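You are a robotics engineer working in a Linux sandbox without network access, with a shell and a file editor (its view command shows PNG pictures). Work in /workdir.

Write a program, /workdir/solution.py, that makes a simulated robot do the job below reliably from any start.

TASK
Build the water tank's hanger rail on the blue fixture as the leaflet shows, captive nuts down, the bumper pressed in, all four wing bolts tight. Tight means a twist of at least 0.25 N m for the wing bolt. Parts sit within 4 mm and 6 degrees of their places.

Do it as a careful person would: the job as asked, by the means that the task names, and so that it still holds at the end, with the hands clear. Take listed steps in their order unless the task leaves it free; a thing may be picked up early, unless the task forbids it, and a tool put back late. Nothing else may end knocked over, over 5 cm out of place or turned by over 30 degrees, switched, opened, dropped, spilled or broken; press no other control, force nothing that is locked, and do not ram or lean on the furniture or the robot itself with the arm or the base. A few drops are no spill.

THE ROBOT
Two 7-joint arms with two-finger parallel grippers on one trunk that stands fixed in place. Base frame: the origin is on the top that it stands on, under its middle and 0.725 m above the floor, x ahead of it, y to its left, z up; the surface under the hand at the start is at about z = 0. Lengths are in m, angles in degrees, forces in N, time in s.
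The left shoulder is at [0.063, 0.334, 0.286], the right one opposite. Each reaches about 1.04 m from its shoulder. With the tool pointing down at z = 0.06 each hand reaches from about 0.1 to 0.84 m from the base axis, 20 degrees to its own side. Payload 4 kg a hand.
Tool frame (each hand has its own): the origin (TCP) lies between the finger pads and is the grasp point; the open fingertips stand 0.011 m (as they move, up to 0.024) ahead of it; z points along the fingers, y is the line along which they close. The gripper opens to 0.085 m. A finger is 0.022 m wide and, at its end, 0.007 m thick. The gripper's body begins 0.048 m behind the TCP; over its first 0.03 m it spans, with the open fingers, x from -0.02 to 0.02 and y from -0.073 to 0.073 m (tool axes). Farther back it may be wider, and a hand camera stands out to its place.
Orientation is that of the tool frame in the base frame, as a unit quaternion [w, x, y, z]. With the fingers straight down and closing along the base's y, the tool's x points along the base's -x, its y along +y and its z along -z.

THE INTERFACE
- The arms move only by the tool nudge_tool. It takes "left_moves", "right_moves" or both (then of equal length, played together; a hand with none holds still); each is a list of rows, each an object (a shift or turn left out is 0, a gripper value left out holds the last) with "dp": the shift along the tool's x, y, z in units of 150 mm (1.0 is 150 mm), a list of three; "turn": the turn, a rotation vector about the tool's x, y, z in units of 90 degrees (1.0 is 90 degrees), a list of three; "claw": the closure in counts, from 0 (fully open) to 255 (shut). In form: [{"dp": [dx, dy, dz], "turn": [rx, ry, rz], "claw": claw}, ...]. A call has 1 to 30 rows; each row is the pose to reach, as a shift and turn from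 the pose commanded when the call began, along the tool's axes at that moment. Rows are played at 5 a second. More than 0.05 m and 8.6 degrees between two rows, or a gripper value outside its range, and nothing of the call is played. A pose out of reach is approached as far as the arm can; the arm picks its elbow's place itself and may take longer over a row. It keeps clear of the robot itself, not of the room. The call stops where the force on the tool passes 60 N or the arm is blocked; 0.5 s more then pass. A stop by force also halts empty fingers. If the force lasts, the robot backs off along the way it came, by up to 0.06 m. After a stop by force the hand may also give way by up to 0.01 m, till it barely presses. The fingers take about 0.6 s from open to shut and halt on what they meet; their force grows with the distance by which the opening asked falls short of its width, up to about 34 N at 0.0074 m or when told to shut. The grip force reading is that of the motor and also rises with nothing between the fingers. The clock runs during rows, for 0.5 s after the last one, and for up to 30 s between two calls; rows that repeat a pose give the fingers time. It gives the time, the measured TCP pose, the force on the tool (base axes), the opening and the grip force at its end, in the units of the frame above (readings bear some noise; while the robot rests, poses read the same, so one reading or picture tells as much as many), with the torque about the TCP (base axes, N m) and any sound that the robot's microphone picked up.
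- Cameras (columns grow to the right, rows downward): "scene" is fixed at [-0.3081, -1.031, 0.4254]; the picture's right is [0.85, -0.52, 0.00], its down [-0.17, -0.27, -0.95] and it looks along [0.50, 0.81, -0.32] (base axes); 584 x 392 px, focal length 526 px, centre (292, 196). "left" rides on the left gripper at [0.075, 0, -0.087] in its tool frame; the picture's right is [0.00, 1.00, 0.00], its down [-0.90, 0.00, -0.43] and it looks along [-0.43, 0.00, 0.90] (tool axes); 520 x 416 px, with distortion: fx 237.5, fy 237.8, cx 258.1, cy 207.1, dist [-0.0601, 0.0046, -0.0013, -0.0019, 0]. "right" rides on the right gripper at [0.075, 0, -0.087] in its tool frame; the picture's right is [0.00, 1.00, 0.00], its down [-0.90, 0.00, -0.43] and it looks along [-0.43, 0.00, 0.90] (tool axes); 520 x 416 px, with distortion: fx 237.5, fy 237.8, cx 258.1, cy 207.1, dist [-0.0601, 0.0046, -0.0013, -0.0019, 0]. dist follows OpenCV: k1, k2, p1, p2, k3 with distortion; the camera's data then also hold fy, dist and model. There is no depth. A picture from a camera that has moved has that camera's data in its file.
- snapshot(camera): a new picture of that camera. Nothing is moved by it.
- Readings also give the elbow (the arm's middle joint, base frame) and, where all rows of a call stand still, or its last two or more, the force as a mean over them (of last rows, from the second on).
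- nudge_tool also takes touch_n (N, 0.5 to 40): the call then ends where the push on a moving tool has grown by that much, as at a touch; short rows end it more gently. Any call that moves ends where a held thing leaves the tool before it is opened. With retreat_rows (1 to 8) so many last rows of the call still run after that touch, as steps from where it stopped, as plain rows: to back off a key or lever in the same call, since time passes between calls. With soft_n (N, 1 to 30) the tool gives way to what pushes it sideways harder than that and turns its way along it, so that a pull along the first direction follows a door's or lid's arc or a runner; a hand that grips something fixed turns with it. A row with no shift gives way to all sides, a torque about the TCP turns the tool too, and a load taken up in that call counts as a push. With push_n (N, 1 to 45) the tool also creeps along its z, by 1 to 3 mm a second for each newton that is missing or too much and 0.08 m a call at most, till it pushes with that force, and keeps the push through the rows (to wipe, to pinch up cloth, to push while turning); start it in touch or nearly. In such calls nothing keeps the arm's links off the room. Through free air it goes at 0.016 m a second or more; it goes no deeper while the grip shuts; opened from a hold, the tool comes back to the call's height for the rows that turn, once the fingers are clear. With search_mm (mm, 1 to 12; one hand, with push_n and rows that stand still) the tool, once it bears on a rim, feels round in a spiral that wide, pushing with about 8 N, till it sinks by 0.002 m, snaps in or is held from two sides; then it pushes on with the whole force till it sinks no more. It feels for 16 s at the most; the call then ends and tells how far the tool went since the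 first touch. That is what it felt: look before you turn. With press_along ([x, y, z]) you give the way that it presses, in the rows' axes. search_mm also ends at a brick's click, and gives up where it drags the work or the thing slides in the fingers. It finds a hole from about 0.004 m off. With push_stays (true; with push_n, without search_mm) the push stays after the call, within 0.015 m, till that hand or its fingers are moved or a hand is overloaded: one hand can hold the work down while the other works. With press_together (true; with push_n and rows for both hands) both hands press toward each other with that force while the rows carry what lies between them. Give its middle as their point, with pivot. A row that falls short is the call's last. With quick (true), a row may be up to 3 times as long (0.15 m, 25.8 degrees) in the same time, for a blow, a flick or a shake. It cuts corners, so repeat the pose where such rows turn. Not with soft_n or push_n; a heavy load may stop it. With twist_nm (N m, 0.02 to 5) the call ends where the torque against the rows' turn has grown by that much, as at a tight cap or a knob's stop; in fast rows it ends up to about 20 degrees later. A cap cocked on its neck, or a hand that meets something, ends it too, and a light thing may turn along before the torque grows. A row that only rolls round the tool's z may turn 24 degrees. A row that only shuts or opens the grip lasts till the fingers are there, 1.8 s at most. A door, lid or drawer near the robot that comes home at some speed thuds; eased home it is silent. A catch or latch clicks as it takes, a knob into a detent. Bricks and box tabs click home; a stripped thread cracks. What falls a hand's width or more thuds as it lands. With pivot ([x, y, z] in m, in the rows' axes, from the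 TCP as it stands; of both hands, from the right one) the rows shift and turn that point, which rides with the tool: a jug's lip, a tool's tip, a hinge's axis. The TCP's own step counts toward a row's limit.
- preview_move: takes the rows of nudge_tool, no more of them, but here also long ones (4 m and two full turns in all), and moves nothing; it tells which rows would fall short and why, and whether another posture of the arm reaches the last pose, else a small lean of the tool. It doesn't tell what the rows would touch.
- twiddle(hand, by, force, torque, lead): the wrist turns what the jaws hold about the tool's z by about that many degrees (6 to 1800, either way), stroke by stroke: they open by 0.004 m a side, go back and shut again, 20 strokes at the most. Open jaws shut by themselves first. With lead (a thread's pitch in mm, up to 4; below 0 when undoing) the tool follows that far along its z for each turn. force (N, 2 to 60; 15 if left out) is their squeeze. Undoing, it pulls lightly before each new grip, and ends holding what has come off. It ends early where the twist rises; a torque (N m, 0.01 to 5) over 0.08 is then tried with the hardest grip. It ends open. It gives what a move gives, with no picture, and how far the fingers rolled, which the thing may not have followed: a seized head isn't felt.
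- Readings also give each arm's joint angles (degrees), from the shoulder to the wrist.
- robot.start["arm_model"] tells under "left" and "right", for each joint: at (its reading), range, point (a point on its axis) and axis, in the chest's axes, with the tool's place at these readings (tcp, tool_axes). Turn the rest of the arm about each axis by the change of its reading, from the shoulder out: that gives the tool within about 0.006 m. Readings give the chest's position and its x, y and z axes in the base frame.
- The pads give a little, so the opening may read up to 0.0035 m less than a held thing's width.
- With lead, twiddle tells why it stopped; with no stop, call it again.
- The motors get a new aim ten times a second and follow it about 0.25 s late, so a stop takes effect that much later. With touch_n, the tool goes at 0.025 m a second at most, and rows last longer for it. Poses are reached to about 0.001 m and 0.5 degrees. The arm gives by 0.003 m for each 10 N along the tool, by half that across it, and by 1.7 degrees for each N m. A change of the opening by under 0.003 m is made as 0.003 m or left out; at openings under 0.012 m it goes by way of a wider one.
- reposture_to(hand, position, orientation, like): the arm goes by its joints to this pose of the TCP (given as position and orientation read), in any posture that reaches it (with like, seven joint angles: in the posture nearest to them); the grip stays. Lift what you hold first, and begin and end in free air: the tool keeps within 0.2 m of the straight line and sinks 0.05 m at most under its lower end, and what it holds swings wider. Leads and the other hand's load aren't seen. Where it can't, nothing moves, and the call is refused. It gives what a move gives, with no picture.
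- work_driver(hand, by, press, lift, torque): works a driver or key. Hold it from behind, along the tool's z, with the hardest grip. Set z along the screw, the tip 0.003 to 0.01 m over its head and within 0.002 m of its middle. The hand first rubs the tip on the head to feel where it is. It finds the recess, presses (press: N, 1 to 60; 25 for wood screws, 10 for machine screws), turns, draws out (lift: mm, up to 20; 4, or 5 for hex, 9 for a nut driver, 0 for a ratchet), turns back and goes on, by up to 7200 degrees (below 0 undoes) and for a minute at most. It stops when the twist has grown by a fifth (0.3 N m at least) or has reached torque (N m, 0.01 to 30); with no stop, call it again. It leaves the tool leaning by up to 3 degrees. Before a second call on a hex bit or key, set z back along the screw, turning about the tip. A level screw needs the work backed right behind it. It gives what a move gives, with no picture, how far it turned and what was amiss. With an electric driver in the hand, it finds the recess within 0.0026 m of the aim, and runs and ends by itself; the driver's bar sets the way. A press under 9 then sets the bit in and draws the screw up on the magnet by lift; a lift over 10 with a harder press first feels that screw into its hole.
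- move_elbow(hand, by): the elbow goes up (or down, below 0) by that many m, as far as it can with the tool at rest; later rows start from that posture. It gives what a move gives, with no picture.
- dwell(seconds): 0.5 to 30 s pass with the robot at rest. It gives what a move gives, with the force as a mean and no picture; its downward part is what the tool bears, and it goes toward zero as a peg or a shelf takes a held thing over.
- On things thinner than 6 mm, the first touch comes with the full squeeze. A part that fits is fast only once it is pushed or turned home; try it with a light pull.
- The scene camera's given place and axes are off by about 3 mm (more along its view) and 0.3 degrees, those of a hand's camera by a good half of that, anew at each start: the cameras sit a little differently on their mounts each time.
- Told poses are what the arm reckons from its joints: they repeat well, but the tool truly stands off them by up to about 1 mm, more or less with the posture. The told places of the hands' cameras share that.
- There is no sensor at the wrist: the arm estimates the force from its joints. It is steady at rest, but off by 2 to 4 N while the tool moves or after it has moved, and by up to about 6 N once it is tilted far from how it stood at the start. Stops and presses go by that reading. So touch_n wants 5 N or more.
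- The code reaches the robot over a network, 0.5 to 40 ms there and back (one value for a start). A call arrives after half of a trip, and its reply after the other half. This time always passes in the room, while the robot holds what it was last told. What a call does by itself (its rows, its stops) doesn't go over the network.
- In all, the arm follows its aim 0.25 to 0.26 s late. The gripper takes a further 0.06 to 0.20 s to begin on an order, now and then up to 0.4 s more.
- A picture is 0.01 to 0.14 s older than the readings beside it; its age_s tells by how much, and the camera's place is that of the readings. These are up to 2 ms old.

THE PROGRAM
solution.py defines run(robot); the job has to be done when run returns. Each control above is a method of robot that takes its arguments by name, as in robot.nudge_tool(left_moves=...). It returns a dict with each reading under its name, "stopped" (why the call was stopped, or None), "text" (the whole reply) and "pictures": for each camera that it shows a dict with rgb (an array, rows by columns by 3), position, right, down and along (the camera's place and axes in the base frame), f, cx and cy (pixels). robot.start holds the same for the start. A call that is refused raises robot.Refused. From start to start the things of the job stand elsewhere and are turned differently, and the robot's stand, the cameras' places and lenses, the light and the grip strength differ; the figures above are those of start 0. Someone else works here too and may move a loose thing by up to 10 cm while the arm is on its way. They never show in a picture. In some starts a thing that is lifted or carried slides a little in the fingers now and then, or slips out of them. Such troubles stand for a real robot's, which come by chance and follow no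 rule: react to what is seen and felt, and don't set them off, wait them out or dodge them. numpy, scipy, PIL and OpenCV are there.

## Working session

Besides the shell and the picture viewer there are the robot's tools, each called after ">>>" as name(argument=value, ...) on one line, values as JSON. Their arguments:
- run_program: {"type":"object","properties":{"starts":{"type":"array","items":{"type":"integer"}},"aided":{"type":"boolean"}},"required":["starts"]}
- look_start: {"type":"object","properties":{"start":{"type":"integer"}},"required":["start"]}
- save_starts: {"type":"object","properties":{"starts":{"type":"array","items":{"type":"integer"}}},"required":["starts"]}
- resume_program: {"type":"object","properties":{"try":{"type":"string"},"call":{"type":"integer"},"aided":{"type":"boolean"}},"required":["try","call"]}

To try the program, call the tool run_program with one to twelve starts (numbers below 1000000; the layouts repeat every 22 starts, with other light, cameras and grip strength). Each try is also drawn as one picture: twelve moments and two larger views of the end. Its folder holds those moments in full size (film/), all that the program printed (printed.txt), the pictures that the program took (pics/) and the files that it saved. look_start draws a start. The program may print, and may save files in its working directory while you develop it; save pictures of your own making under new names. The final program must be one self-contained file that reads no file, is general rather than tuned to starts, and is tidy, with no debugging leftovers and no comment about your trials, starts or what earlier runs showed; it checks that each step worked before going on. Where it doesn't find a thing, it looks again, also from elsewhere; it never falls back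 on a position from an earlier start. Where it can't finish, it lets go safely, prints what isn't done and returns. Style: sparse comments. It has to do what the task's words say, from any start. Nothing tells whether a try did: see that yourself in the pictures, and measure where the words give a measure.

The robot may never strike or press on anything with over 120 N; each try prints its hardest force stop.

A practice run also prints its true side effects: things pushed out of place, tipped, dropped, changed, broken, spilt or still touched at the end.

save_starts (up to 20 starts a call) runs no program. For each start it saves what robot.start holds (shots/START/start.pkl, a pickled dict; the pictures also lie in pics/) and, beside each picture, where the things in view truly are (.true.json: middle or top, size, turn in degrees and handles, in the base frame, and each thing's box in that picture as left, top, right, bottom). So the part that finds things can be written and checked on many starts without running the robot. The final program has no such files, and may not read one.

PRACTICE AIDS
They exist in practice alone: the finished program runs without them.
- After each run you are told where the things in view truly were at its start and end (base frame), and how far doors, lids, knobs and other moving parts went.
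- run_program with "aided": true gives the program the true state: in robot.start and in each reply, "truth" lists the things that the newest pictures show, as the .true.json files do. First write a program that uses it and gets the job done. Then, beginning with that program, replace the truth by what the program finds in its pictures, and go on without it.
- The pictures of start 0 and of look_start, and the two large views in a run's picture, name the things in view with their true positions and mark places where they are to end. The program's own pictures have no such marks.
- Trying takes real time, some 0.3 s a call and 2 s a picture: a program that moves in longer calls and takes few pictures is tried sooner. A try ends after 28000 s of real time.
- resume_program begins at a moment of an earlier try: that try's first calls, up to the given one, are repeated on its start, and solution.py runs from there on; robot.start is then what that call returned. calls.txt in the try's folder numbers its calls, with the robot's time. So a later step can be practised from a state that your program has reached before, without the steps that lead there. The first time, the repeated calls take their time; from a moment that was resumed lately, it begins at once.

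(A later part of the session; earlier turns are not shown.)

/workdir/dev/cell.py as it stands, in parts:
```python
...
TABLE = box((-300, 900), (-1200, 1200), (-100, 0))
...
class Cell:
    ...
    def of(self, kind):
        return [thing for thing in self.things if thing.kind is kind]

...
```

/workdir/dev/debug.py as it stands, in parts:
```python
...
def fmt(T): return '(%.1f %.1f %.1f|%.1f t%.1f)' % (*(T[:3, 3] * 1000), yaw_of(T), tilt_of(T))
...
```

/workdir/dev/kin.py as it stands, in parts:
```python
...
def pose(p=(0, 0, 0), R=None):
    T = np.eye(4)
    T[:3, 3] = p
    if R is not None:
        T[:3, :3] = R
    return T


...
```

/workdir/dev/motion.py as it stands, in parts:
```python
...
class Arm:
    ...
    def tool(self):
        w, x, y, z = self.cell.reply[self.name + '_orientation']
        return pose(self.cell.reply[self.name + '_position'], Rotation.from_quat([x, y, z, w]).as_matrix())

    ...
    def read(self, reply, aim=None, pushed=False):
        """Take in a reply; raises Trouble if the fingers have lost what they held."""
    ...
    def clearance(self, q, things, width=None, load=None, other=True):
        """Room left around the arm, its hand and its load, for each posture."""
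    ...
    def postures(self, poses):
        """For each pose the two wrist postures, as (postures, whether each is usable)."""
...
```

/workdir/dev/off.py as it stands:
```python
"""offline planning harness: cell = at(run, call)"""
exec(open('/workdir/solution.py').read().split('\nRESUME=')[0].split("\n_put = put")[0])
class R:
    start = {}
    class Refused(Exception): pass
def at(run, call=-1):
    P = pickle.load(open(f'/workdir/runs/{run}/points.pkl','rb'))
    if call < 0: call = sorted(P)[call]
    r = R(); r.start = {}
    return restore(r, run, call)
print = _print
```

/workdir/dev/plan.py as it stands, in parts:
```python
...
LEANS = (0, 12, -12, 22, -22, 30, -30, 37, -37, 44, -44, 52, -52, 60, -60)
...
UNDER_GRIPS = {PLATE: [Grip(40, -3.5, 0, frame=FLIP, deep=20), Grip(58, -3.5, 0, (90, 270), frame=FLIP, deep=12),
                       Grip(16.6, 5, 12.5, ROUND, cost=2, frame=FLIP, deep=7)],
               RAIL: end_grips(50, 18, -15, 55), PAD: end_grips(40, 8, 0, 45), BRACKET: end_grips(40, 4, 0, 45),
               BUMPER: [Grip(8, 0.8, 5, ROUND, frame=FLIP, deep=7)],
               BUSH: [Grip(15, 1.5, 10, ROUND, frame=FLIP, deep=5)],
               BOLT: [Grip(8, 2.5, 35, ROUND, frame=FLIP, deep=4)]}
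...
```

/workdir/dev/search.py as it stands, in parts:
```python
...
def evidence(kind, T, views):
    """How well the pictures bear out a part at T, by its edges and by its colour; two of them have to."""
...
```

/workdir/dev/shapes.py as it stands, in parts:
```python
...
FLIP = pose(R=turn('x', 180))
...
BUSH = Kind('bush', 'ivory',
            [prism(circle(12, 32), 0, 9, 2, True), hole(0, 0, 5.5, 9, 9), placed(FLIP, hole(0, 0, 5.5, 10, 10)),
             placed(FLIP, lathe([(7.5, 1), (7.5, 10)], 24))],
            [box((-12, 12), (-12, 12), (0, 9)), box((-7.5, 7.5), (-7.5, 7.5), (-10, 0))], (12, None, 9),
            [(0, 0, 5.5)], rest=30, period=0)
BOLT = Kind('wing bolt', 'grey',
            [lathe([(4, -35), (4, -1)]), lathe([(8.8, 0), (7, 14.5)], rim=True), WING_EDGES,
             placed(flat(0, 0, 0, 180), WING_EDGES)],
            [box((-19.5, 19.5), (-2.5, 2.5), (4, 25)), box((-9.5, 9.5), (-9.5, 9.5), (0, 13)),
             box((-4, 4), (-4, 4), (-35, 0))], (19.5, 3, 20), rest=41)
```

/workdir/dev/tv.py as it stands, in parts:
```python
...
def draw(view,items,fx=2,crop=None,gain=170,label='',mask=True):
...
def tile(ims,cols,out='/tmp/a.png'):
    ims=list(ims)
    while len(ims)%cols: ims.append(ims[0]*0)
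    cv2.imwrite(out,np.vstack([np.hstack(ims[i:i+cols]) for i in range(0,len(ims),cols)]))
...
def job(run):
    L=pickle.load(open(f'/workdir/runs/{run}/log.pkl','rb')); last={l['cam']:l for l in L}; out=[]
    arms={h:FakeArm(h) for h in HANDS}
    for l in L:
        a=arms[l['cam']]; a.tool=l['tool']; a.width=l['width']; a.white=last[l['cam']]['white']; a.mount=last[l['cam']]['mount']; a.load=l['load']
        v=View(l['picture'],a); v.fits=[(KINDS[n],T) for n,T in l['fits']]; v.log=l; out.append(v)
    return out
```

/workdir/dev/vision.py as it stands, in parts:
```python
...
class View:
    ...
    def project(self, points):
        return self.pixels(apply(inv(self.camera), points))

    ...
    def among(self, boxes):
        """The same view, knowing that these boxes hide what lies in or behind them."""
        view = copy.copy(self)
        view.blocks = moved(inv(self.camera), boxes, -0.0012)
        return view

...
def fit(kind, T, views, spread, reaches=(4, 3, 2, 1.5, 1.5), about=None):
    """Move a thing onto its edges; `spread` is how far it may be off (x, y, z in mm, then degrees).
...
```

```bash
cd /workdir; grep -n "^\*" runs/043_start116/out.txt | sed -n 1,60p | cut -c1-170
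```

```text
28:* [c56 p14] refit wing bolt (182.2 -195.2 41.0|72.2 t0.0) d(1.6 0.3 0.0|0.0 0.0 0.3) met 0.81 n116 truth-est[16.8 51.2 0.0 y-0 t0]
39:* FLIPPED wing bolt (366.1 178.4 94.5|89.4 t112.0)
41:* checkpoint 67
47:* [c78 p17] suspect wing bolt (342.8 95.0 10.0|-26.2 t81.7) met 0.74 views 3 truth-est[-112.6 -141.6 26.7 y-82 t0]
52:* [c88 p20] found wing bolt (343.1 95.5 10.5|-29.0 t79.3) met 0.66 views 3 truth-est[-112.9 -142.0 26.4 y-79 t0]
53:* [c88 p20] suspect wing bolt (222.3 292.8 31.4|89.7 t177.5) met 0.54 views 3 truth-est[9.9 -334.7 -0.4 y-18 t0]
58:* [c98 p23] found wing bolt (221.4 292.6 31.7|91.8 t180.0) met 0.55 views 3 truth-est[10.6 -334.6 -0.7 y-20 t0]
59:* [c98 p23] suspect wing bolt (222.0 112.0 55.8|90.4 t119.3) met 0.52 views 3 truth-est[10.3 -158.4 -22.2 y-18 t0]
64:* [c108 p26] found wing bolt (200.0 135.4 55.9|-116.8 t108.2) met 0.42 views 3 truth-est[28.9 -173.8 -21.4 y9 t0]
65:* checkpoint 108
68:* checkpoint 110
74:* [c121 p29] suspect wing bolt (343.2 95.4 10.4|-28.5 t80.2) met 0.75 views 3 truth-est[-113.0 -142.0 26.4 y-79 t0]
79:* [c131 p32] found wing bolt (343.0 95.2 10.7|-29.5 t79.1) met 0.66 views 3 truth-est[-112.9 -141.8 26.2 y-79 t0]
80:* [c131 p32] suspect wing bolt (324.9 85.1 13.3|103.6 t71.0) met 0.51 views 3 truth-est[-88.1 -127.1 24.3 y-32 t0]
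85:* [c141 p35] found wing bolt (336.9 98.0 18.1|-51.6 t70.2) met 0.48 views 3 truth-est[-107.6 -143.8 19.6 y-56 t0]
86:* [c141 p35] suspect wing bolt (223.8 319.4 39.3|-67.4 t107.5) met 0.47 views 3 truth-est[8.5 -356.6 -4.8 y-41 t0]
91:* [c151 p38] found wing bolt (204.4 317.5 56.9|-30.9 t111.6) met 0.40 views 3 truth-est[26.5 -364.0 -22.8 y-77 t0]
92:* checkpoint 151
94:* checkpoint 152
100:* [c163 p41] suspect wing bolt (343.0 95.4 10.3|-29.2 t79.4) met 0.74 views 3 truth-est[-112.8 -142.0 26.6 y-79 t0]
105:* [c173 p44] found wing bolt (342.9 95.6 10.9|-29.0 t79.6) met 0.68 views 3 truth-est[-112.8 -142.1 26.0 y-79 t0]
106:* [c173 p44] suspect wing bolt (323.5 86.0 11.2|123.2 t71.6) met 0.47 views 3 truth-est[-86.8 -128.0 26.4 y-51 t0]
111:* [c183 p47] found wing bolt (335.8 99.1 19.0|-108.1 t68.4) met 0.50 views 3 truth-est[-106.6 -144.8 18.9 y0 t0]
112:* [c183 p47] suspect wing bolt (207.4 310.9 48.3|-23.1 t131.6) met 0.48 views 3 truth-est[25.1 -356.6 -15.6 y-85 t0]
118:* [c194 p50] found wing bolt (220.2 323.5 30.8|-120.2 t117.6) met 0.55 views 3 truth-est[11.5 -361.0 2.9 y12 t0]
124:* [c205 p53] suspect wing bolt (338.0 93.1 24.1|-114.5 t157.9) met 0.53 views 3 truth-est[-107.7 -135.8 7.3 y6 t0]
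131:* [c217 p56] found wing bolt (343.2 95.4 10.4|-29.3 t79.0) met 0.62 views 3 truth-est[-113.0 -141.9 26.6 y-79 t0]
132:* [c217 p56] suspect wing bolt (323.7 84.1 10.7|100.6 t72.5) met 0.52 views 3 truth-est[-87.0 -126.3 26.8 y-29 t0]
137:* [c227 p59] found wing bolt (336.6 98.7 19.0|-114.8 t68.6) met 0.49 views 3 truth-est[-107.4 -144.4 18.8 y7 t0]
138:* [c227 p59] suspect wing bolt (342.9 95.3 10.1|-27.3 t81.1) met 0.65 views 3 truth-est[-112.7 -141.9 26.7 y-81 t0]
143:* [c237 p62] found wing bolt (343.3 95.2 10.5|-29.2 t79.5) met 0.69 views 3 truth-est[-113.2 -141.8 26.4 y-79 t0]
148:* [c247 p65] suspect wing bolt (332.7 113.7 15.1|85.8 t93.7) met 0.52 views 3 truth-est[-95.7 -156.2 20.6 y-14 t0]
153:* [c257 p68] found wing bolt (343.3 95.3 10.2|-27.5 t81.2) met 0.69 views 3 truth-est[-113.1 -141.9 26.6 y-81 t0]
154:* [c257 p68] suspect wing bolt (343.0 95.4 10.4|-27.0 t81.6) met 0.70 views 3 truth-est[-112.8 -142.0 26.4 y-81 t0]
159:* [c267 p71] found wing bolt (343.0 95.3 10.8|-29.9 t78.5) met 0.67 views 3 truth-est[-112.8 -141.9 26.2 y-78 t0]
160:* [c267 p71] suspect wing bolt (198.7 114.6 37.8|71.9 t130.1) met 0.49 views 3 truth-est[33.7 -160.4 -5.1 y0 t0]
165:* [c277 p74] found wing bolt (196.3 136.1 39.5|-3.1 t47.0) met 0.45 views 3 truth-est[39.3 -178.0 -0.1 y75 t0]
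173:* [c290 p77] suspect wing bolt (226.8 96.7 22.8|63.0 t69.6) met 0.59 views 3 truth-est[5.1 -134.0 15.0 y9 t0]
180:* [c302 p80] found wing bolt (220.1 112.0 32.2|74.1 t176.1) met 0.43 views 3 truth-est[11.6 -154.3 -1.2 y-2 t0]
181:* [c302 p80] suspect wing bolt (343.3 94.4 9.4|-27.8 t81.4) met 0.70 views 3 truth-est[-113.1 -141.0 27.3 y-80 t0]
186:* [c312 p83] found wing bolt (342.9 95.4 10.7|-29.1 t79.2) met 0.65 views 3 truth-est[-112.7 -141.9 26.2 y-79 t0]
187:* [c312 p83] suspect wing bolt (212.6 71.0 52.7|-28.8 t69.9) met 0.49 views 3 truth-est[18.0 -117.5 -14.9 y-79 t0]
192:* [c322 p86] found wing bolt (222.1 85.9 39.7|-8.4 t90.6) met 0.45 views 3 truth-est[9.9 -122.9 -3.8 y80 t0]
198:* [c333 p89] suspect wing bolt (343.8 95.3 10.1|-28.0 t80.0) met 0.84 views 3 truth-est[-113.6 -141.9 26.8 y-80 t0]
203:* [c343 p92] found wing bolt (343.1 95.4 10.7|-29.1 t79.3) met 0.66 views 3 truth-est[-112.9 -141.9 26.2 y-79 t0]
204:* [c343 p92] suspect wing bolt (223.5 261.7 31.7|-76.7 t112.0) met 0.57 views 3 truth-est[8.9 -299.1 2.5 y-31 t0]
209:* [c353 p95] found wing bolt (223.0 261.9 34.1|-87.5 t108.8) met 0.50 views 3 truth-est[9.1 -299.2 0.3 y-20 t0]
210:* [c353 p95] suspect wing bolt (223.8 202.8 31.4|-81.3 t114.1) met 0.57 views 3 truth-est[8.6 -240.2 2.5 y-27 t0]
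215:* [c363 p98] found wing bolt (204.5 182.9 52.9|17.6 t91.8) met 0.43 views 3 truth-est[28.9 -229.7 -17.1 y54 t0]
220:* [c373 p101] suspect wing bolt (198.6 294.8 38.1|68.6 t122.9) met 0.57 views 3 truth-est[33.8 -341.0 -4.8 y3 t0]
226:* [c384 p104] found wing bolt (197.8 316.2 35.7|90.0 t180.0) met 0.61 views 3 truth-est[34.2 -358.2 -4.7 y-18 t0]
227:* [c384 p104] suspect wing bolt (332.5 111.8 25.0|-81.8 t45.8) met 0.48 views 3 truth-est[-104.0 -154.4 14.5 y-26 t0]
233:* [c395 p107] found wing bolt (343.5 95.7 10.7|-29.8 t78.3) met 0.69 views 3 truth-est[-113.3 -142.3 26.3 y-78 t0]
234:* [c395 p107] suspect wing bolt (486.5 562.7 31.5|82.6 t137.5) met 0.48 views 3 truth-est[-253.8 -608.0 0.8 y-11 t0]
241:* [c407 p110] found wing bolt (484.3 562.5 30.9|98.5 t138.4) met 0.20 views 3 truth-est[-251.8 -607.7 1.3 y-26 t0]
242:* checkpoint 407
244:* [c408 p110] STUCK there is no way to handle a wing bolt
245:* RESULT wing bolt False
256:* [c419 p111] refit plate (214.8 535.0 25.0|118.1 t0.0) d(-0.5 0.4 0.0|0.0 0.0 0.1) met 0.88 n78 truth-est[0.2 0.0 -0.2 y-0 t0]
270:* FLIPPED plate (414.7 332.6 137.7|-90.0 t142.0)
```

```bash
cd /workdir; cat > /tmp/t1.py <<'E'
exec(open('/workdir/dev/off.py').read())
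cell = at('043_start116', 110)
for t in cell.things: print(t.kind.name, fmt(t.T), t.lost, t.seated)
b = [t for t in cell.of(BOLT) if not t.seated][0]
print(b.T.round(3))
obstacles = cell.obstacles(b)
for arm in cell.arms:
    print(arm.name, arm.joints)
    for grip in UNDER_GRIPS[BOLT]:
        for lean in LEANS + (70,-70,80,-80,90,-90):
            up = (b.T @ grip.frame)[2]
            level = math.degrees(math.atan2(up[1], up[0]))
            tools = [b.T @ grip.tool(level+h, lean) for h in grip.headings]
            steep = np.array([T[2, 2] < -0.45 and abs(T[2, 1]) < 0.65 for T in tools])
            if not steep.any(): continue
            q, usable = arm.postures(tools); usable &= steep[:,None]
            c = arm.clearance(q[usable], obstacles, grip.wide, [], False) if usable.any() else np.array([-1])
            c2 = arm.clearance(q[usable], [TABLE], grip.wide, [], False) if usable.any() else np.array([-1])
            print(lean, steep.sum(), usable.sum(), c.max().round(4), c2.max().round(4))
E
python3 /tmp/t1.py
```

```text
fixture (209.7 214.8 0.0|89.9 t0.0) False False
carton (565.5 -208.5 0.0|94.5 t0.0) False False
carton (564.8 624.4 0.0|88.1 t0.0) False False
leaflet (452.8 234.4 0.0|-89.0 t0.0) False False
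rack (158.9 555.6 0.0|118.0 t0.0) False False
board (176.2 -109.0 0.0|71.9 t0.0) False False
rail (313.8 251.3 15.0|85.4 t0.0) False False
pad (328.1 541.9 0.0|94.8 t0.0) False False
pad (397.1 536.9 0.0|87.3 t0.0) False False
bracket (311.4 -43.4 0.0|76.1 t0.0) False False
bracket (435.0 -95.0 0.0|103.1 t0.0) False False
bumper (348.1 -186.2 16.0|0.0 t0.0) False False
block (348.1 -186.2 0.0|0.0 t0.0) False False
plate (215.3 534.6 25.0|118.0 t0.0) False False
plate (144.6 497.1 25.0|118.0 t0.0) False False
plate (173.1 614.1 25.0|118.0 t0.0) False False
plate (102.4 576.6 25.0|118.0 t0.0) False False
bush (121.6 -176.3 30.0|71.9 t0.0) False False
bush (138.4 -125.0 30.0|71.9 t0.0) False False
bush (155.2 -73.7 30.0|71.9 t0.0) False False
bush (171.9 -22.3 30.0|71.9 t0.0) False False
wing bolt (343.1 95.5 10.5|-29.0 t79.3) True False
wing bolt (197.3 -144.2 41.0|71.9 t0.0) False True
wing bolt (214.1 -92.9 41.0|71.9 t0.0) False True
wing bolt (230.9 -41.6 41.0|71.9 t0.0) False True
[[ 0.728  0.581 -0.364  0.343]
 [-0.403 -0.066 -0.913  0.095]
 [-0.555  0.811  0.186  0.01 ]
 [ 0.     0.     0.     1.   ]]
left [-48.9  -0.8  21.3 107.7   0.3  73.1  90.4]
44 5 7 -0.0271 -0.0271
-44 5 7 -0.0175 -0.0129
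52 5 7 -0.0142 -0.0139
-52 5 7 -0.0142 -0.0139
60 5 6 -0.0146 -0.0146
-60 5 6 -0.0146 -0.0146
70 5 6 -0.0029 0.002
-70 5 6 -0.0029 0.002
80 5 5 -0.003 0.0019
-80 5 5 -0.003 0.0019
90 5 4 -0.0034 0.0019
-90 5 4 -0.0034 0.0019
right [-15.5  -0.4  14.7 107.2   0.2  73.2  90. ]
44 5 0 -1 -1
-44 5 0 -1 -1
52 5 0 -1 -1
-52 5 0 -1 -1
60 5 0 -1 -1
-60 5 0 -1 -1
70 5 4 -0.0029 0.002
-70 5 2 -0.0029 -0.0029
80 5 5 -0.003 0.0019
-80 5 3 -0.003 -0.003
90 5 5 -0.0034 0.0019
-90 5 3 -0.0034 -0.003
```

```bash
cd /workdir; for r in runs/0*; do [ -f $r/out.txt ] && ! grep -q "FAKE\|FLIPPED" $r/out.txt && grep -H -B2 "SLIPPED" $r/out.txt | cut -c1-150 | sed 's#runs/##; s#/out.txt##; s/ f\[.*m\[[^]]*\]//' ; done | grep -v "^--" | tail -75
```

```text
019_start1-* [c246 p61] held bracket d(-0.7 -0.5 -1.0|0.0 0.0 0.0) met 0.98 truth-est[0.2 -0.0 0.0 y0]
019_start1-  c247 t488 nudge r  p[328.3, -37.7, 84.4] w0.0 g32 STOP stopped in row 5 (right hand)
019_start1:* [c247 p61] SLIPPED bracket (328.3 -37.7 84.4|-6.4 t179.7)
025_start0-  c354 t693 nudge l  p[187.2, -439.9, 82.5] w4.4 g31  
025_start0-  c355 t695 nudge l  p[187.3, -439.5, 127.5] w0.0 g27 STOP stopped in row 4 (left hand)
025_start0:* [c355 p59] SLIPPED wing bolt (187.3 -439.5 127.5|-114.9 t157.7)
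025_start1-  heard key 'thud'
025_start1-  c156 t353 repos r  p[327.8, 58.2, 165.7] w0.0 g26 STOP stopped (right hand): the held
025_start1:* [c156 p29] SLIPPED bumper (327.8 58.2 165.7|90.3 t179.7)
025_start8-  c99 t263 nudge l  p[165.0, 129.0, 90.4] w40.0 g39  
025_start8-  c100 t264 nudge l  p[165.4, 128.0, 141.8] w0.0 g31 STOP stopped in row 3 (left hand): 
025_start8:* [c100 p20] SLIPPED anchor plate (165.4 128.0 141.8|-90.1 t168.4)
026_start1-  c211 t520 nudge r  p[428.1, -111.0, 38.7] w3.9 g36  
026_start1-  c212 t522 nudge r  p[428.2, -110.9, 84.2] w0.0 g31 STOP stopped in row 4 (right han
026_start1:* [c212 p39] SLIPPED bracket (428.2 -110.9 84.2|161.9 t179.8)
034_start101-  c192 t411 nudge l  p[392.6, 93.4, 145.5] w38.5 g34  
034_start101-  c193 t414 repos l  p[363.5, -87.1, 157.2] w0.0 g27 STOP stopped (left hand): the 
034_start101:* [c193 p35] SLIPPED pad (363.5 -87.1 157.2|-100.3 t179.3)
034_start101-  c225 t520 nudge l  p[382.4, -23.2, 27.0] w38.5 g34  
034_start101-  c226 t521 nudge l  p[382.0, -24.1, 72.0] w0.0 g18 STOP stopped in row 4 (left hand
034_start101:* [c226 p42] SLIPPED pad (382.0 -24.1 72.0|-99.4 t143.6)
034_start101-  c323 t783 nudge l  p[301.9, 145.4, 145.2] w38.5 g33  
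034_start101-  c324 t786 repos l  p[298.3, -155.1, 166.5] w0.0 g26 STOP stopped (left hand): the 
034_start101:* [c324 p59] SLIPPED pad (298.3 -155.1 166.5|-90.6 t179.5)
034_start102-  c214 t452 nudge l  p[418.9, 520.7, 72.1] w38.3 g39  
034_start102-  c215 t453 nudge l  p[419.1, 519.8, 147.7] w0.0 g21 STOP stopped in row 3 (left han
034_start102:* [c215 p38] SLIPPED pad (419.1 519.8 147.7|104.1 t142.9)
034_start102-  c298 t645 nudge r  p[286.1, -49.2, 39.4] w4.1 g36  
034_start102-  c299 t647 nudge r  p[286.1, -49.3, 84.5] w0.0 g31 STOP stopped in row 5 (right han
034_start102:* [c299 p52] SLIPPED bracket (286.1 -49.3 84.5|13.2 t179.7)
034_start104-  c203 t441 nudge l  p[399.4, 540.8, 147.1] w38.4 g31  
034_start104-  c204 t442 repos l  p[412.3, 493.9, 148.2] w0.0 g25 STOP stopped (left hand): the he
034_start104:* [c204 p36] SLIPPED pad (412.3 493.9 148.2|-94.7 t168.3)
036_start101-  c74 t218 nudge l  p[137.2, 84.4, 89.9] w40.0 g34  
036_start101-  c75 t218 nudge l  p[137.2, 84.4, 147.5] w0.0 g27 STOP stopped in row 3 (left hand)
036_start101:* [c75 p17] SLIPPED anchor plate (137.2 84.4 147.5|-95.9 t168.3)
036_start101-  c220 t510 nudge l  p[392.9, 94.2, 69.7] w38.5 g34  
036_start101-  c221 t511 nudge l  p[393.1, 94.4, 138.5] w8.6 g2 STOP stopped in row 3 (left hand):
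036_start101:* [c221 p42] SLIPPED pad (393.1 94.4 138.5|-107.0 t179.8)
036_start102-  c254 t560 nudge r  p[405.2, -110.2, 38.6] w4.1 g36  
036_start102-  c255 t561 nudge r  p[404.9, -110.3, 84.1] w0.0 g28 STOP stopped in row 4 (right han
036_start102:* [c255 p49] SLIPPED bracket (404.9 -110.3 84.1|174.2 t179.8)
038_start101-  heard key 'thud'
038_start101-  c392 t870 repos r  p[270.0, -210.1, 174.5] w0.0 g24 STOP stopped (right hand): the
038_start101:* [c392 p9] SLIPPED bush (270.0 -210.1 174.5|4.1 t168.5)
040_start113-  c264 t550 nudge r  p[307.7, -461.4, 41.0] w4.1 g33  
040_start113-  c265 t551 nudge r  p[307.8, -461.0, 86.1] w0.0 g28 STOP stopped in row 4 (right ha
040_start113:* [c265 p49] SLIPPED bracket (307.8 -461.0 86.1|23.5 t158.1)
040_start113-  c499 t981 nudge r  p[129.8, -608.9, 81.0] w4.3 g33  
040_start113-  c500 t983 nudge r  p[129.8, -608.2, 126.2] w0.0 g29 STOP stopped in row 4 (right ha
040_start113:* [c500 p91] SLIPPED wing bolt (129.8 -608.2 126.2|-106.1 t179.8)
```

```bash
cd /workdir; grep "^\*" runs/043_start115/out.txt | awk '/FLIPPED bush/{f=1} f' | head -64 | cut -c1-150
```

```text
* FLIPPED bush (287.1 -518.2 142.8|11.9 t142.0)
* checkpoint 539
* [c550 p123] suspect bush (476.0 -560.5 93.2|-42.3 t89.8) met 0.44 views 3 truth-est[-219.7 137.2 -83.2 y7 t180]
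* [c560 p126] found bush (480.9 -569.8 92.6|-7.3 t95.3) met 0.16 views 3 truth-est[-225.4 146.8 -82.6 y-28 t180]
* [c570 p129] suspect bush (254.8 -422.4 8.3|0.2 t10.4) met 0.53 views 3 truth-est[1.3 -0.6 2.1 y-35 t180]
* [c580 p132] found bush (256.3 -423.1 7.5|128.7 t168.6) met 0.53 views 3 truth-est[-0.2 0.1 2.0 y16 t180]
* [c580 p132] suspect bush (210.0 -318.4 39.4|31.5 t60.7) met 0.47 views 3 truth-est[46.4 -104.4 -29.2 y-67 t180]
* [c592 p135] found bush (207.4 -320.0 38.9|-103.1 t0.0) met 0.27 views 3 truth-est[48.6 -103.0 -28.4 y68 t180]
* [c612 p141] suspect bush (255.6 -422.9 8.5|180.0 t180.0) met 0.67 views 3 truth-est[0.4 -0.1 1.0 y-35 t180]
* [c622 p144] found bush (254.8 -422.7 7.2|25.5 t169.3) met 0.51 views 3 truth-est[1.1 -0.3 2.3 y-60 t180]
* [c643 p150] suspect bush (215.2 -98.7 45.8|-8.1 t116.7) met 0.57 views 3 truth-est[40.5 -323.9 -36.1 y-27 t180]
* [c653 p153] found bush (214.7 -93.5 44.0|-104.3 t61.6) met 0.47 views 3 truth-est[41.3 -329.9 -33.8 y69 t180]
* [c653 p153] suspect bush (214.0 -271.6 46.9|0.5 t72.9) met 0.56 views 3 truth-est[42.5 -151.5 -36.8 y-35 t180]
* [c664 p156] found bush (204.6 -272.8 40.6|-179.8 t115.4) met 0.47 views 3 truth-est[51.9 -150.2 -30.9 y-35 t180]
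* [c664 p156] suspect bush (214.6 -185.6 42.2|-12.6 t105.5) met 0.55 views 3 truth-est[40.9 -237.4 -32.4 y-22 t180]
* [c675 p159] found bush (200.4 -190.2 49.9|-152.8 t138.0) met 0.44 views 3 truth-est[55.9 -232.7 -40.2 y-62 t180]
* [c685 p162] suspect bush (215.1 -183.1 38.9|11.5 t108.8) met 0.61 views 3 truth-est[40.4 -239.9 -29.1 y-46 t180]
* [c695 p165] found bush (201.1 -202.5 57.7|-180.0 t111.7) met 0.37 views 3 truth-est[55.4 -220.5 -47.9 y-35 t180]
* [c695 p165] suspect bush (208.3 -138.8 37.3|-56.0 t28.4) met 0.53 views 3 truth-est[47.8 -284.4 -26.8 y21 t180]
* [c705 p168] found bush (198.5 -140.1 58.0|-180.0 t115.7) met 0.30 views 3 truth-est[57.9 -282.9 -48.2 y-35 t180]
* [c705 p168] suspect bush (207.1 -87.2 67.3|-88.1 t91.7) met 0.47 views 3 truth-est[48.9 -335.3 -57.3 y53 t180]
* [c715 p171] found bush (217.8 -103.7 65.2|31.1 t107.8) met 0.42 views 3 truth-est[37.9 -319.5 -55.3 y-66 t180]
* [c727 p174] suspect bush (482.2 146.9 90.2|-10.2 t115.5) met 0.46 views 3 truth-est[-226.6 -569.8 -80.4 y-25 t180]
* [c739 p177] found bush (477.5 161.0 98.3|85.8 t59.5) met 0.14 views 3 truth-est[-221.6 -583.5 -88.0 y59 t180]
* [c749 p180] suspect bush (210.4 -50.5 41.0|95.2 t114.7) met 0.46 views 3 truth-est[45.6 -372.9 -31.3 y50 t180]
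* [c761 p183] found bush (210.6 -48.4 36.1|-138.1 t28.8) met 0.28 views 3 truth-est[45.2 -374.7 -25.7 y-77 t180]
* checkpoint 783
* [c787 p188] plan bush right lean -37 grip 15 from (256.3 -423.1 7.5|128.7 t168.6) to (270.0 173.4 347.2|115.3 t38.0) cost 0.3
* [c787 p188] relay bush left lean 44 grip 24 from (256.3 -423.1 7.5|128.7 t168.6) to (169.7 -595.8 30.0|-78.6 t0.0) cost 7.6
* [c791 p189] refit bush (255.4 -423.2 7.6|128.8 t168.7) d(-1.0 -0.1 0.1|0.2 0.0 0.1) met 0.70 n59 truth-est[0.7 0.2 1.9 y16 t180]
* [c804 p189] TROUBLE the right arm stopped on its way: stopped (right hand): the force on the tool passed its limit at 63 N (the readings are from af
* checkpoint 804
* [c815 p192] suspect bush (256.0 -422.8 5.4|128.4 t180.0) met 0.66 views 3 truth-est[1.0 -0.2 4.1 y17 t180]
* [c825 p195] found bush (255.3 -422.5 7.4|-25.5 t169.6) met 0.52 views 3 truth-est[1.6 -0.5 2.1 y-9 t180]
* [c825 p195] suspect bush (210.4 -322.2 36.3|128.7 t154.1) met 0.42 views 3 truth-est[46.9 -100.9 -26.8 y16 t180]
* [c837 p198] found bush (214.4 -320.4 40.5|166.2 t37.7) met 0.31 views 3 truth-est[42.3 -102.6 -30.1 y-21 t180]
* [c847 p201] suspect bush (256.7 -422.2 6.1|129.7 t170.6) met 0.64 views 3 truth-est[0.4 -0.8 3.4 y15 t180]
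* [c857 p204] found bush (256.4 -422.6 8.1|-128.6 t180.0) met 0.52 views 3 truth-est[0.6 -0.4 1.4 y-86 t180]
* [c857 p204] suspect bush (212.9 -273.1 46.8|95.6 t108.4) met 0.52 views 3 truth-est[44.1 -150.4 -37.0 y49 t180]
* [c869 p207] found bush (203.0 -271.3 42.1|123.8 t117.3) met 0.44 views 3 truth-est[54.2 -152.1 -32.3 y21 t180]
* [c869 p207] suspect bush (212.3 -321.3 43.9|21.1 t63.2) met 0.43 views 3 truth-est[45.2 -101.6 -33.7 y-56 t180]
* [c880 p210] found bush (216.0 -318.9 31.2|-101.5 t40.4) met 0.39 views 3 truth-est[40.7 -104.3 -20.8 y66 t180]
* [c890 p213] suspect bush (256.3 -423.2 8.4|180.0 t180.0) met 0.70 views 3 truth-est[0.7 0.2 1.1 y-35 t180]
* [c900 p216] found bush (255.3 -422.3 7.7|-76.5 t170.4) met 0.47 views 3 truth-est[1.6 -0.7 1.8 y41 t180]
* [c910 p219] suspect bush (256.6 -424.3 7.3|26.8 t164.6) met 0.71 views 3 truth-est[0.4 1.2 2.2 y-62 t180]
* [c920 p222] found bush (255.3 -422.6 7.5|-25.4 t168.6) met 0.47 views 3 truth-est[1.6 -0.4 2.0 y-10 t180]
* [c930 p225] suspect bush (256.1 -422.0 7.3|-179.3 t167.7) met 0.79 views 3 truth-est[1.0 -1.0 2.3 y-36 t180]
* [c940 p228] found bush (255.4 -422.7 7.3|-179.9 t173.3) met 0.50 views 3 truth-est[1.6 -0.3 2.2 y-35 t180]
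* [c940 p228] suspect bush (214.6 -183.2 42.5|12.8 t105.3) met 0.59 views 3 truth-est[41.9 -239.8 -32.6 y-48 t180]
* [c950 p231] found bush (199.3 -187.3 54.5|-128.6 t157.6) met 0.35 views 3 truth-est[57.8 -235.5 -44.9 y-86 t180]
* [c950 p231] suspect bush (214.0 -271.7 47.1|0.5 t73.4) met 0.56 views 3 truth-est[43.4 -151.3 -36.9 y-35 t180]
* [c961 p234] found bush (204.9 -280.2 38.5|-150.2 t121.2) met 0.43 views 3 truth-est[52.5 -142.7 -28.8 y-65 t180]
* [c972 p237] suspect bush (253.4 -438.8 15.1|-102.9 t20.6) met 0.45 views 3 truth-est[3.5 15.6 -4.7 y68 t180]
* [c982 p240] found bush (255.7 -422.1 6.5|-76.4 t171.3) met 0.57 views 3 truth-est[1.2 -0.8 3.0 y41 t180]
* checkpoint 982
* [c983 p240] plan bush left lean 37 grip 15 from (255.7 -422.1 6.5|-76.4 t171.3) to (393.4 -150.0 347.2|-10.3 t38.0) cost 0.5
* [c983 p240] relay bush right lean 30 grip 24 from (255.7 -422.1 6.5|-76.4 t171.3) to (169.7 -595.8 30.0|-168.6 t0.0) cost 4.5
* [c988 p241] refit bush (256.1 -423.4 6.5|-76.4 t171.8) d(0.3 -1.2 0.0|-0.3 -0.4 0.0) met 0.72 n71 truth-est[0.9 0.4 3.0 y41 t180]
* [c1002 p242] refit bush (394.3 -150.0 347.0|-9.8 t37.9) d(1.1 0.1 -0.6|-0.1 0.1 0.4) met 0.95 n63 truth-est[-3.0 0.0 -4.6 y-44 t45]
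* [c1013 p242] TROUBLE the fingers missed a bush
* checkpoint 1013
* [c1026 p245] suspect bush (256.8 -424.3 5.8|-179.9 t173.9) met 0.69 views 3 truth-est[1.1 -0.7 3.8 y-34 t180]
* [c1036 p248] found bush (257.8 -423.8 7.4|-128.7 t169.0) met 0.50 views 3 truth-est[0.2 -1.1 2.1 y-85 t180]
* [c1036 p248] suspect bush (208.8 -321.6 36.5|56.0 t27.6) met 0.50 views 3 truth-est[49.3 -103.2 -26.0 y-90 t180]
```

```bash
cd /workdir; cat dev/vision.py; cat dev/tv.py
```

```text
# ---------------------------------------------------------------- pictures

BOX_WIRE = np.array([np.roll((t, a, b), k) for t in np.linspace(-1, 1, 9)
                     for a in (-1, 1) for b in (-1, 1) for k in range(3)])


class View:
    """A hand camera's picture, with where it was taken from and what the robot hides in it."""

    def __init__(self, picture, arm):
        rgb = picture['rgb'].astype(np.float32)
        if arm.white is None:
            upper = rgb[:len(rgb) // 2].reshape(-1, 3)
            arm.white = np.median(upper[upper.mean(1) >= np.median(upper.mean(1))], 0)
        self.rgb = rgb / arm.white
        self.soft = cv2.GaussianBlur(2 * self.rgb - self.rgb.mean(2, keepdims=True), (0, 0), 0.6)
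        self.field = edge_field(self.soft).astype(np.float32)
        u, _, vt = np.linalg.svd(np.array([picture[k] for k in ('right', 'down', 'along')], float).T)
        self.told = pose(picture['position'], u @ vt)
        self.arm, self.tool = arm, arm.tool
        self.focal = np.array([picture['f'], picture.get('fy', picture['f'])])
        self.centre = np.array([picture['cx'], picture['cy']])
        self.lens = picture.get('dist', np.zeros(5))
        hidden = self.shade(moved(self.tool, finger_boxes(arm.width), 0.001) + moved(np.eye(4), POLE, 0.004))
        self.clear = np.pad(1 - hidden[3:-3, 3:-3], 3)
        self.blocks = []

    @property
    def camera(self):
        return self.told @ self.arm.mount

    def pixels(self, points):
        """Where points in the camera's frame show."""
        xy = np.clip(points[..., :2] / np.maximum(points[..., 2:], 0.005), -2, 2)
        x, y = xy[..., 0], xy[..., 1]
        k1, k2, p1, p2, k3 = self.lens
        r2 = x * x + y * y
        k = 1 + r2 * (k1 + r2 * (k2 + r2 * k3))
        bent = np.stack([x * k + 2 * p1 * x * y + p2 * (r2 + 2 * x * x),
                         y * k + 2 * p2 * x * y + p1 * (r2 + 2 * y * y)], -1)
        return bent * self.focal + self.centre

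    def project(self, points):
        return self.pixels(apply(inv(self.camera), points))

    def shade(self, boxes):
        """Where in the picture these boxes show."""
        mask = np.zeros(self.rgb.shape[:2], np.float32)
        for B, half in boxes:
            wire = apply(inv(self.camera) @ B, BOX_WIRE * half)
            wire = wire[wire[:, 2] > 0.01]
            if len(wire) > 2:
                cv2.fillConvexPoly(mask, cv2.convexHull(np.round(self.pixels(wire)).astype(np.int32)), 1)
        return mask

    def among(self, boxes):
        """The same view, knowing that these boxes hide what lies in or behind them."""
        view = copy.copy(self)
        view.blocks = moved(inv(self.camera), boxes, -0.0012)
        return view

    @staticmethod
    def pick(image, uv, way=cv2.INTER_LINEAR):
        if not uv.size:
            return np.zeros(uv.shape[:-1] + image.shape[2:])
        grid = uv.reshape(-1, uv.shape[-2], 2).astype(np.float32)
        parts = [cv2.remap(image, grid[k:k + 30000], None, way) for k in range(0, len(grid), 30000)]
        return np.concatenate(parts).reshape(uv.shape[:-1] + image.shape[2:])

    def outline(self, kind, C):
        """The edges of a thing at C (camera frame) that show: places, pixels and outward directions."""
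        edges = placed(C, kind.edges)
        first, second = (np.einsum('na,na->n', edges[:, k], edges[:, 0]) < 0 for k in (1, 2))
        shown = np.where(edges[:, 3, 0] > 0, first, first != second) & (edges[:, 0, 2] > 0.03)
        edges, places = edges[shown], kind.edges[shown, 0]
        own = moved(C, kind.boxes, -0.0015)
        enter, leave = crossings(np.zeros(3), edges[:, 0], *stack(own + self.blocks))
        passed = np.where(np.arange(enter.shape[1]) < len(own), leave, enter)
        shown = ~((enter < leave) & (enter > 0) & (passed < 1)).any(1)
        edges, places = edges[shown], places[shown]
        uv = self.pixels(edges[:, 0])
        along = self.pixels(edges[:, 0] + 0.001 * np.cross(edges[:, 1], edges[:, 2])) - uv
        out = along[:, ::-1] * (1, -1) / (np.linalg.norm(along, axis=1)[:, None] + 1e-9)
        out *= np.sign(((self.pixels(edges[:, 0] + 0.001 * edges[:, 2]) - uv) * out).sum(1))[:, None]
        free = self.pick(self.clear, uv[:, None] + out[:, None] * np.array([[-2], [0], [2]])).min(1, initial=1) > 0.99
        return places[free], uv[free], out[free]

    def match(self, kind, C, reach):
        """For each edge that shows, the nearest strong step in the picture and how much it counts."""
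        places, uv, out = self.outline(kind, C)
        offsets = np.arange(-reach - 1, reach + 1.01, 0.5)
        profile = self.pick(self.soft, uv[:, None] + out[:, None] * offsets[:, None], cv2.INTER_CUBIC)
        step = np.linalg.norm(profile[:, 2:] - profile[:, :-2], axis=2)
        peak = (step[:, 1:-1] >= step[:, :-2]) & (step[:, 1:-1] > step[:, 2:])
        best = (np.sqrt(step[:, 1:-1]) * peak * np.exp(-0.5 * (offsets[2:-2] / reach) ** 2)).argmax(1)
        rows = np.arange(len(best))
        a, b, c = (step[rows, best + k] for k in range(3))
        off = offsets[best + 2] + np.clip(0.25 * (a - c) / np.minimum(a - 2 * b + c, -1e-6), -0.5, 0.5)
        contrast = b / (profile[rows, best + 2].mean(1) + 0.15)
        return places, uv + out * off[:, None], out, peak[rows, best] * ramp(contrast, 0.04, 0.2)

    def plan(self, z, low, high, size):
        """The picture laid flat at height z: colours, where they are seen, and the grid's places."""
        x, y = np.meshgrid(np.arange(low[0], high[0], size), np.arange(low[1], high[1], size))
        places = np.stack([x, y, np.full_like(x, z)], -1)
        uv = self.project(places)
        return self.pick(self.rgb, uv), self.pick(self.clear, uv), places


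def fit_edges(kind, views, relate, count, reaches):
    """Fit `count` unknowns, each about 0 +- 1; relate(x) gives the thing in each camera's frame.

    Returns them, the share of the shown edges that were met, and how many edges show.
    """
    x = np.zeros(count + 1)
    for reach in reaches:
        found = [view.match(kind, C, reach) for view, C in zip(views, relate(x[:-1]))]
        trust = np.concatenate([f[3] for f in found])
        if len(trust) < 8:
            return x[:-1], 0.0, len(trust)

        def misses(x):
            return np.concatenate([((view.pixels(apply(C, places)) - uv) * out).sum(1) + 0.3 * x[-1]
                                   for view, C, (places, uv, out, _) in zip(views, relate(x[:-1]), found)])

        miss = misses(x)
        share = min(1.0, 150 / len(trust))
        J = np.stack([(misses(x + 0.01 * e) - miss) / 0.01 for e in np.eye(len(x))], 1)
        step = np.zeros(len(x))
        for _ in range(4):
            weight = share * trust / (1 + ((miss + J @ step) / (0.3 * reach)) ** 2)
            step = -np.linalg.solve(J.T @ (J * weight[:, None]) + np.eye(len(x)), J.T @ (weight * miss) + x)
        x = x + step
    met = np.minimum(1, 2 * trust) * (np.abs(misses(x)) < 0.9)
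    return x[:-1], float(met.mean()), len(trust)


def fit(kind, T, views, spread, reaches=(4, 3, 2, 1.5, 1.5), about=None):
    """Move a thing onto its edges; `spread` is how far it may be off (x, y, z in mm, then degrees).

    The spread counts in the thing's own frame, or in the frame `about`.
    """
    about = T if about is None else about
    scale = np.array(spread) * np.repeat([0.001, np.pi / 180], 3)
    backs, inner = [inv(view.camera) @ about for view in views], inv(about) @ T

    def relate(x):
        D = twist(x * scale) @ inner
        return [back @ D for back in backs]

    x, met, shown = fit_edges(kind, views, relate, 6, reaches)
    return about @ twist(x * scale) @ inner, met, shown


def hunt(kind, T, views, spans, about=None):
    """The pose near T whose edges agree best with the pictures, from a grid of (span, step) per axis."""
    axes = [np.arange(-(span // step), span // step + 1) * step if span else [0.0] for span, step in spans]
    grid = np.array(list(itertools.product(*axes)))
    turns = Rotation.from_rotvec(np.radians(grid[:, 3:])).as_matrix()
    about = T if about is None else about
    inner = inv(about) @ T
    score, total = np.zeros(len(grid)), 0
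    for view in views:
        C = inv(view.camera) @ about
        places, _, out = view.outline(kind, C @ inner)
        keep = slice(None, None, len(places) // 90 + 1)
        angle = 2 * np.arctan2(out[keep, 1], out[keep, 0])
        uv = view.pixels(apply(C, apply(inner, places[keep]) @ turns.transpose(0, 2, 1) + grid[:, None, :3] / 1000))
        field = view.pick(view.field, uv)
        score += ((field[..., 0] * np.cos(angle) + field[..., 1] * np.sin(angle)) * view.pick(view.clear, uv)).sum(1)
        total += len(angle)
    far = np.linalg.norm(grid / np.maximum(np.abs(grid).max(0), 1), axis=1)
    best = np.argmax(score / max(total, 1) - 0.05 * far)
    return about @ pose(grid[best, :3] / 1000, turns[best]) @ inner


@functools.lru_cache(None)
def stencils(kind, size, yaw):
    """Masks for a thing seen from above: its top face, what lies round it, and its edges' directions."""
    hx, hy, _ = kind.face
    mm = 1000 * size
    n = int((math.hypot(hx, hy or 0) + 10) / mm) + 1
    grid = np.stack(np.meshgrid(*[np.arange(-n, n + 1) * mm] * 2), -1) @ turn('z', yaw)[:2, :2]
    x, y = grid[..., 0], grid[..., 1]
    depth = hx - np.hypot(x, y) if hy is None else np.minimum(hx - np.abs(x), hy - np.abs(y))
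    for cx, cy, r in kind.holes:
        depth = np.minimum(depth, np.hypot(x - cx, y - cy) - r)
    inside = ramp(depth, 0, 2) * (1 - 0.85 * ramp(depth, 10, 14))
    around = ramp(depth, 0, -2) * ramp(depth, -10, -7)
    band = ramp(np.abs(depth), 1.3 * mm, 0.3 * mm)
    angle = 2 * np.arctan2(*np.gradient(depth))
    masks = inside / inside.sum(), around / around.sum(), band * np.cos(angle), band * np.sin(angle)
    return [(mask / (1 if k < 2 else band.sum())).astype(np.float32) for k, mask in enumerate(masks)]


def edge_field(rgb):
    """Edges as vectors of twice their direction, up to 1 long."""
    gx, gy = (cv2.Sobel(rgb, cv2.CV_32F, *d) / 8 for d in ((1, 0), (0, 1)))
    field = np.dstack([(gx * gx - gy * gy).sum(2), 2 * (gx * gy).sum(2)])
    size = np.linalg.norm(field, axis=2) + 1e-9
    return field * (ramp(np.sqrt(size) / (rgb.mean(2) + 0.15), 0.02, 0.12) / size)[..., None]


def spot(kind, view, z, low, high, count):
    """The likeliest places of a thing that lies level at height z, as (score, pose)."""
    hx, hy, top = kind.face
    size = float(np.clip(hx / 20000, 0.001, 0.003))
    edge = math.hypot(hx, hy or 0) / 1000 + 0.012
    rgb, seen, places = view.plan(z + top / 1000, np.array(low) - edge, np.array(high) + edge, size)
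    both = np.dstack([kind.colour(rgb) * seen, seen]).astype(np.float32)
    field = (edge_field(rgb) * seen[..., None]).astype(np.float32)
    best, best_yaw = np.zeros(seen.shape), np.zeros(seen.shape)
    for yaw in np.arange(0, kind.period or 1, min(6, 360 // hx)):
        inside, around, *edges = (cv2.filter2D(image, -1, mask, borderType=cv2.BORDER_CONSTANT) for image, mask in
                                  zip((both, both, field[..., 0], field[..., 1]), stencils(kind, size, yaw)))
        filled = inside[..., 0] / np.maximum(inside[..., 1], 0.75)
        spilt = around[..., 0] / np.maximum(around[..., 1], 0.1)
        score = (filled * (1 + sum(edges) / np.maximum(around[..., 1], 0.75)) - spilt) / 2
        score *= ramp(around[..., 1], 0.4, 0.7)
        best_yaw[score > best] = yaw
        best = np.maximum(best, score)
    best[((places[..., :2] < low) | (places[..., :2] > high)).any(-1)] = 0
    out = []
    while len(out) < count and best.max() > 0.2:
        at = np.unravel_index(best.argmax(), best.shape)
        out.append((float(best[at]), flat(*places[at][:2], z, best_yaw[at])))
        local = np.abs(apply(inv(out[-1][1]), places)[..., :2]) * 1000
        best[(local < 1.5 * np.array([hx, hy or hx])).all(-1)] = 0
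    return out


def calibrate(views, T):
    """Fit the fixture's place and how the cameras sit on their mounts; returns the place and the share met."""
    arms = list({view.arm.name: view.arm for view in views}.values())
    level, loose = np.array([0.005, 0.005, 0, 0, 0, 0.03]), np.repeat([0.0015, 0.002], 3)

    def unpack(x):
        return T @ twist(x[:6] * level), {arm: twist(v * loose) for arm, v in zip(arms, x[6:].reshape(-1, 6))}

    def relate(x):
        where, mounts = unpack(x)
        return [inv(view.told @ mounts[view.arm]) @ where for view in views]

    x, met, _ = fit_edges(FIXTURE, views, relate, 6 + 6 * len(arms), (6, 4, 3, 2, 1.5, 1.5))
    where, mounts = unpack(x)
    for arm in arms:
        arm.mount = mounts[arm]
    return where, met
"""offline harness for the vision code"""
import pickle, json, sys, time
src="".join(open(f"/workdir/dev/{n}.py").read() for n in ("kin","solids","shapes","vision","search","plan"))
exec(src)
class FakeArm:
    def __init__(s,name): s.name=name; s.white=None; s.mount=np.eye(4); s.load=[]
def load(run):
    L=pickle.load(open(f'/workdir/runs/{run}/log.pkl','rb'))
    arms={h:FakeArm(h) for h in HANDS}; out=[]
    for l in L:
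        if isinstance(l,tuple):
            p=l[2]; cam=l[1]
            if cam=='scene': out.append(None); continue
            a=arms[cam]
            if len(l)>4: a.tool,_,a.width=l[4][cam]
            else:
                u,_,vt=np.linalg.svd(np.array([p[k] for k in ('right','down','along')],float).T)
                a.tool=pose(p['position'],u@vt)@inv(CAMERA); a.width=0.085
        else:
            a=arms[l['cam']]; a.tool=l['tool']; a.width=l['width']; p=l['picture']
        out.append(View(p,a))
    return out
def truth(s):
    th={}
    for c in ['scene','right','left']:
        for t in json.load(open(f'/workdir/shots/{s}/pics/000_{c}.true.json'))['things']: th[(t['name'],tuple(t['centre']))]=t
    return list(th.values())
def draw(view,items,fx=2,crop=None,gain=170,label='',mask=True):
    a=np.clip(view.rgb[:,:,::-1]*gain,0,255)
    if mask: a=a+(1-view.clear[...,None])*np.array([40,0,0])
    a=np.ascontiguousarray(cv2.resize(np.clip(a,0,255).astype(np.uint8),None,fx=fx,fy=fx,interpolation=cv2.INTER_CUBIC))
    for kind,T in items:
        _,uv,out=view.outline(kind,inv(view.camera)@T)
        for u in (uv+0.5)*fx-0.5: cv2.circle(a,(int(round(u[0]*16)),int(round(u[1]*16))),12,(0,255,0),-1,cv2.LINE_AA,4)
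    if crop is not None:
        c,w,h=crop
        a=cv2.getRectSubPix(a,(int(w*fx),int(h*fx)),(float(c[0]*fx),float(c[1]*fx)))
    cv2.putText(a,label,(5,15),0,0.5,(0,255,255),1)
    return a
def tile(ims,cols,out='/tmp/a.png'):
    ims=list(ims)
    while len(ims)%cols: ims.append(ims[0]*0)
    cv2.imwrite(out,np.vstack([np.hstack(ims[i:i+cols]) for i in range(0,len(ims),cols)]))
def fmt(T): return '(%.1f %.1f %.1f | %.1f t%.1f)'%(*(T[:3,3]*1000),wrap(yaw_of(T)+90,180)-90,tilt_of(T))
def calibrated(run):
    V=load(run)
    c=[(spot(FIXTURE,v,0,(0.18,-0.22),(0.24,0.25),1),v) for v in V[:2]]
    (sc,T),v=max(((a[0],v) for a,v in c if a),key=lambda a:a[0][0])
    T,met,n=fit(FIXTURE,T,[v],(5,5,0,0,0,5))
    calibrate(V[6:10],T); W,_=calibrate(V[10:14],T)
    return V,W
def nearest(th,name,T):
    c=[t for t in th if name in t['name']]
    if not c: return '?'
    t=min(c,key=lambda t:np.hypot(*(np.array(t['centre'][:2])-T[:2,3])))
    d=(T[:2,3]-t['centre'][:2])*1000
    return '[%.1f %.1f %.1f]'%(*d,wrap(yaw_of(T)-t['yaw'],180)) if np.hypot(*d)<15 else '[-]'
KINDS = {k.name:k for k in [FIXTURE, RACK, BOARD, BLOCK, LEAFLET, PLATE, RAIL, BUMPER, PAD, BRACKET, BUSH, BOLT]}
KINDS['anchor plate']=PLATE
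def note(*a): print(*a)
def job(run):
    L=pickle.load(open(f'/workdir/runs/{run}/log.pkl','rb')); last={l['cam']:l for l in L}; out=[]
    arms={h:FakeArm(h) for h in HANDS}
    for l in L:
        a=arms[l['cam']]; a.tool=l['tool']; a.width=l['width']; a.white=last[l['cam']]['white']; a.mount=last[l['cam']]['mount']; a.load=l['load']
        v=View(l['picture'],a); v.fits=[(KINDS[n],T) for n,T in l['fits']]; v.log=l; out.append(v)
    return out
```

```bash
cd /workdir; cat > /tmp/t2.py <<'E'
exec(open('/workdir/dev/tv.py').read())
V=job('043_start115')
T=pose((0.2562,-0.423,0.009))@FLIP
ims=[]
for k in (130,131,132):
    v=V[k]; c=v.project(T[:3,3])
    ims.append(draw(v,[],6,(c,70,70),label=str(k),mask=False))
for k in (130,131,132):
    v=V[k]; c=v.project(T[:3,3])
    ims.append(draw(v,[(BUSH,T)],6,(c,70,70),label=str(k),mask=False))
tile(ims,3)
vs=[V[k].among([]) for k in (130,131,132)]
print(evidence(BUSH,T,vs))
T2=fit(BUSH,T,vs,(2,2,0,0,0,0))[0]; print(fmt(T2),evidence(BUSH,T2,vs))
E
python3 /tmp/t2.py
```

```text
0.5100604295730591
(255.9 -422.6 9.0 | -180.0 t180.0) 0.5811305542786916
```

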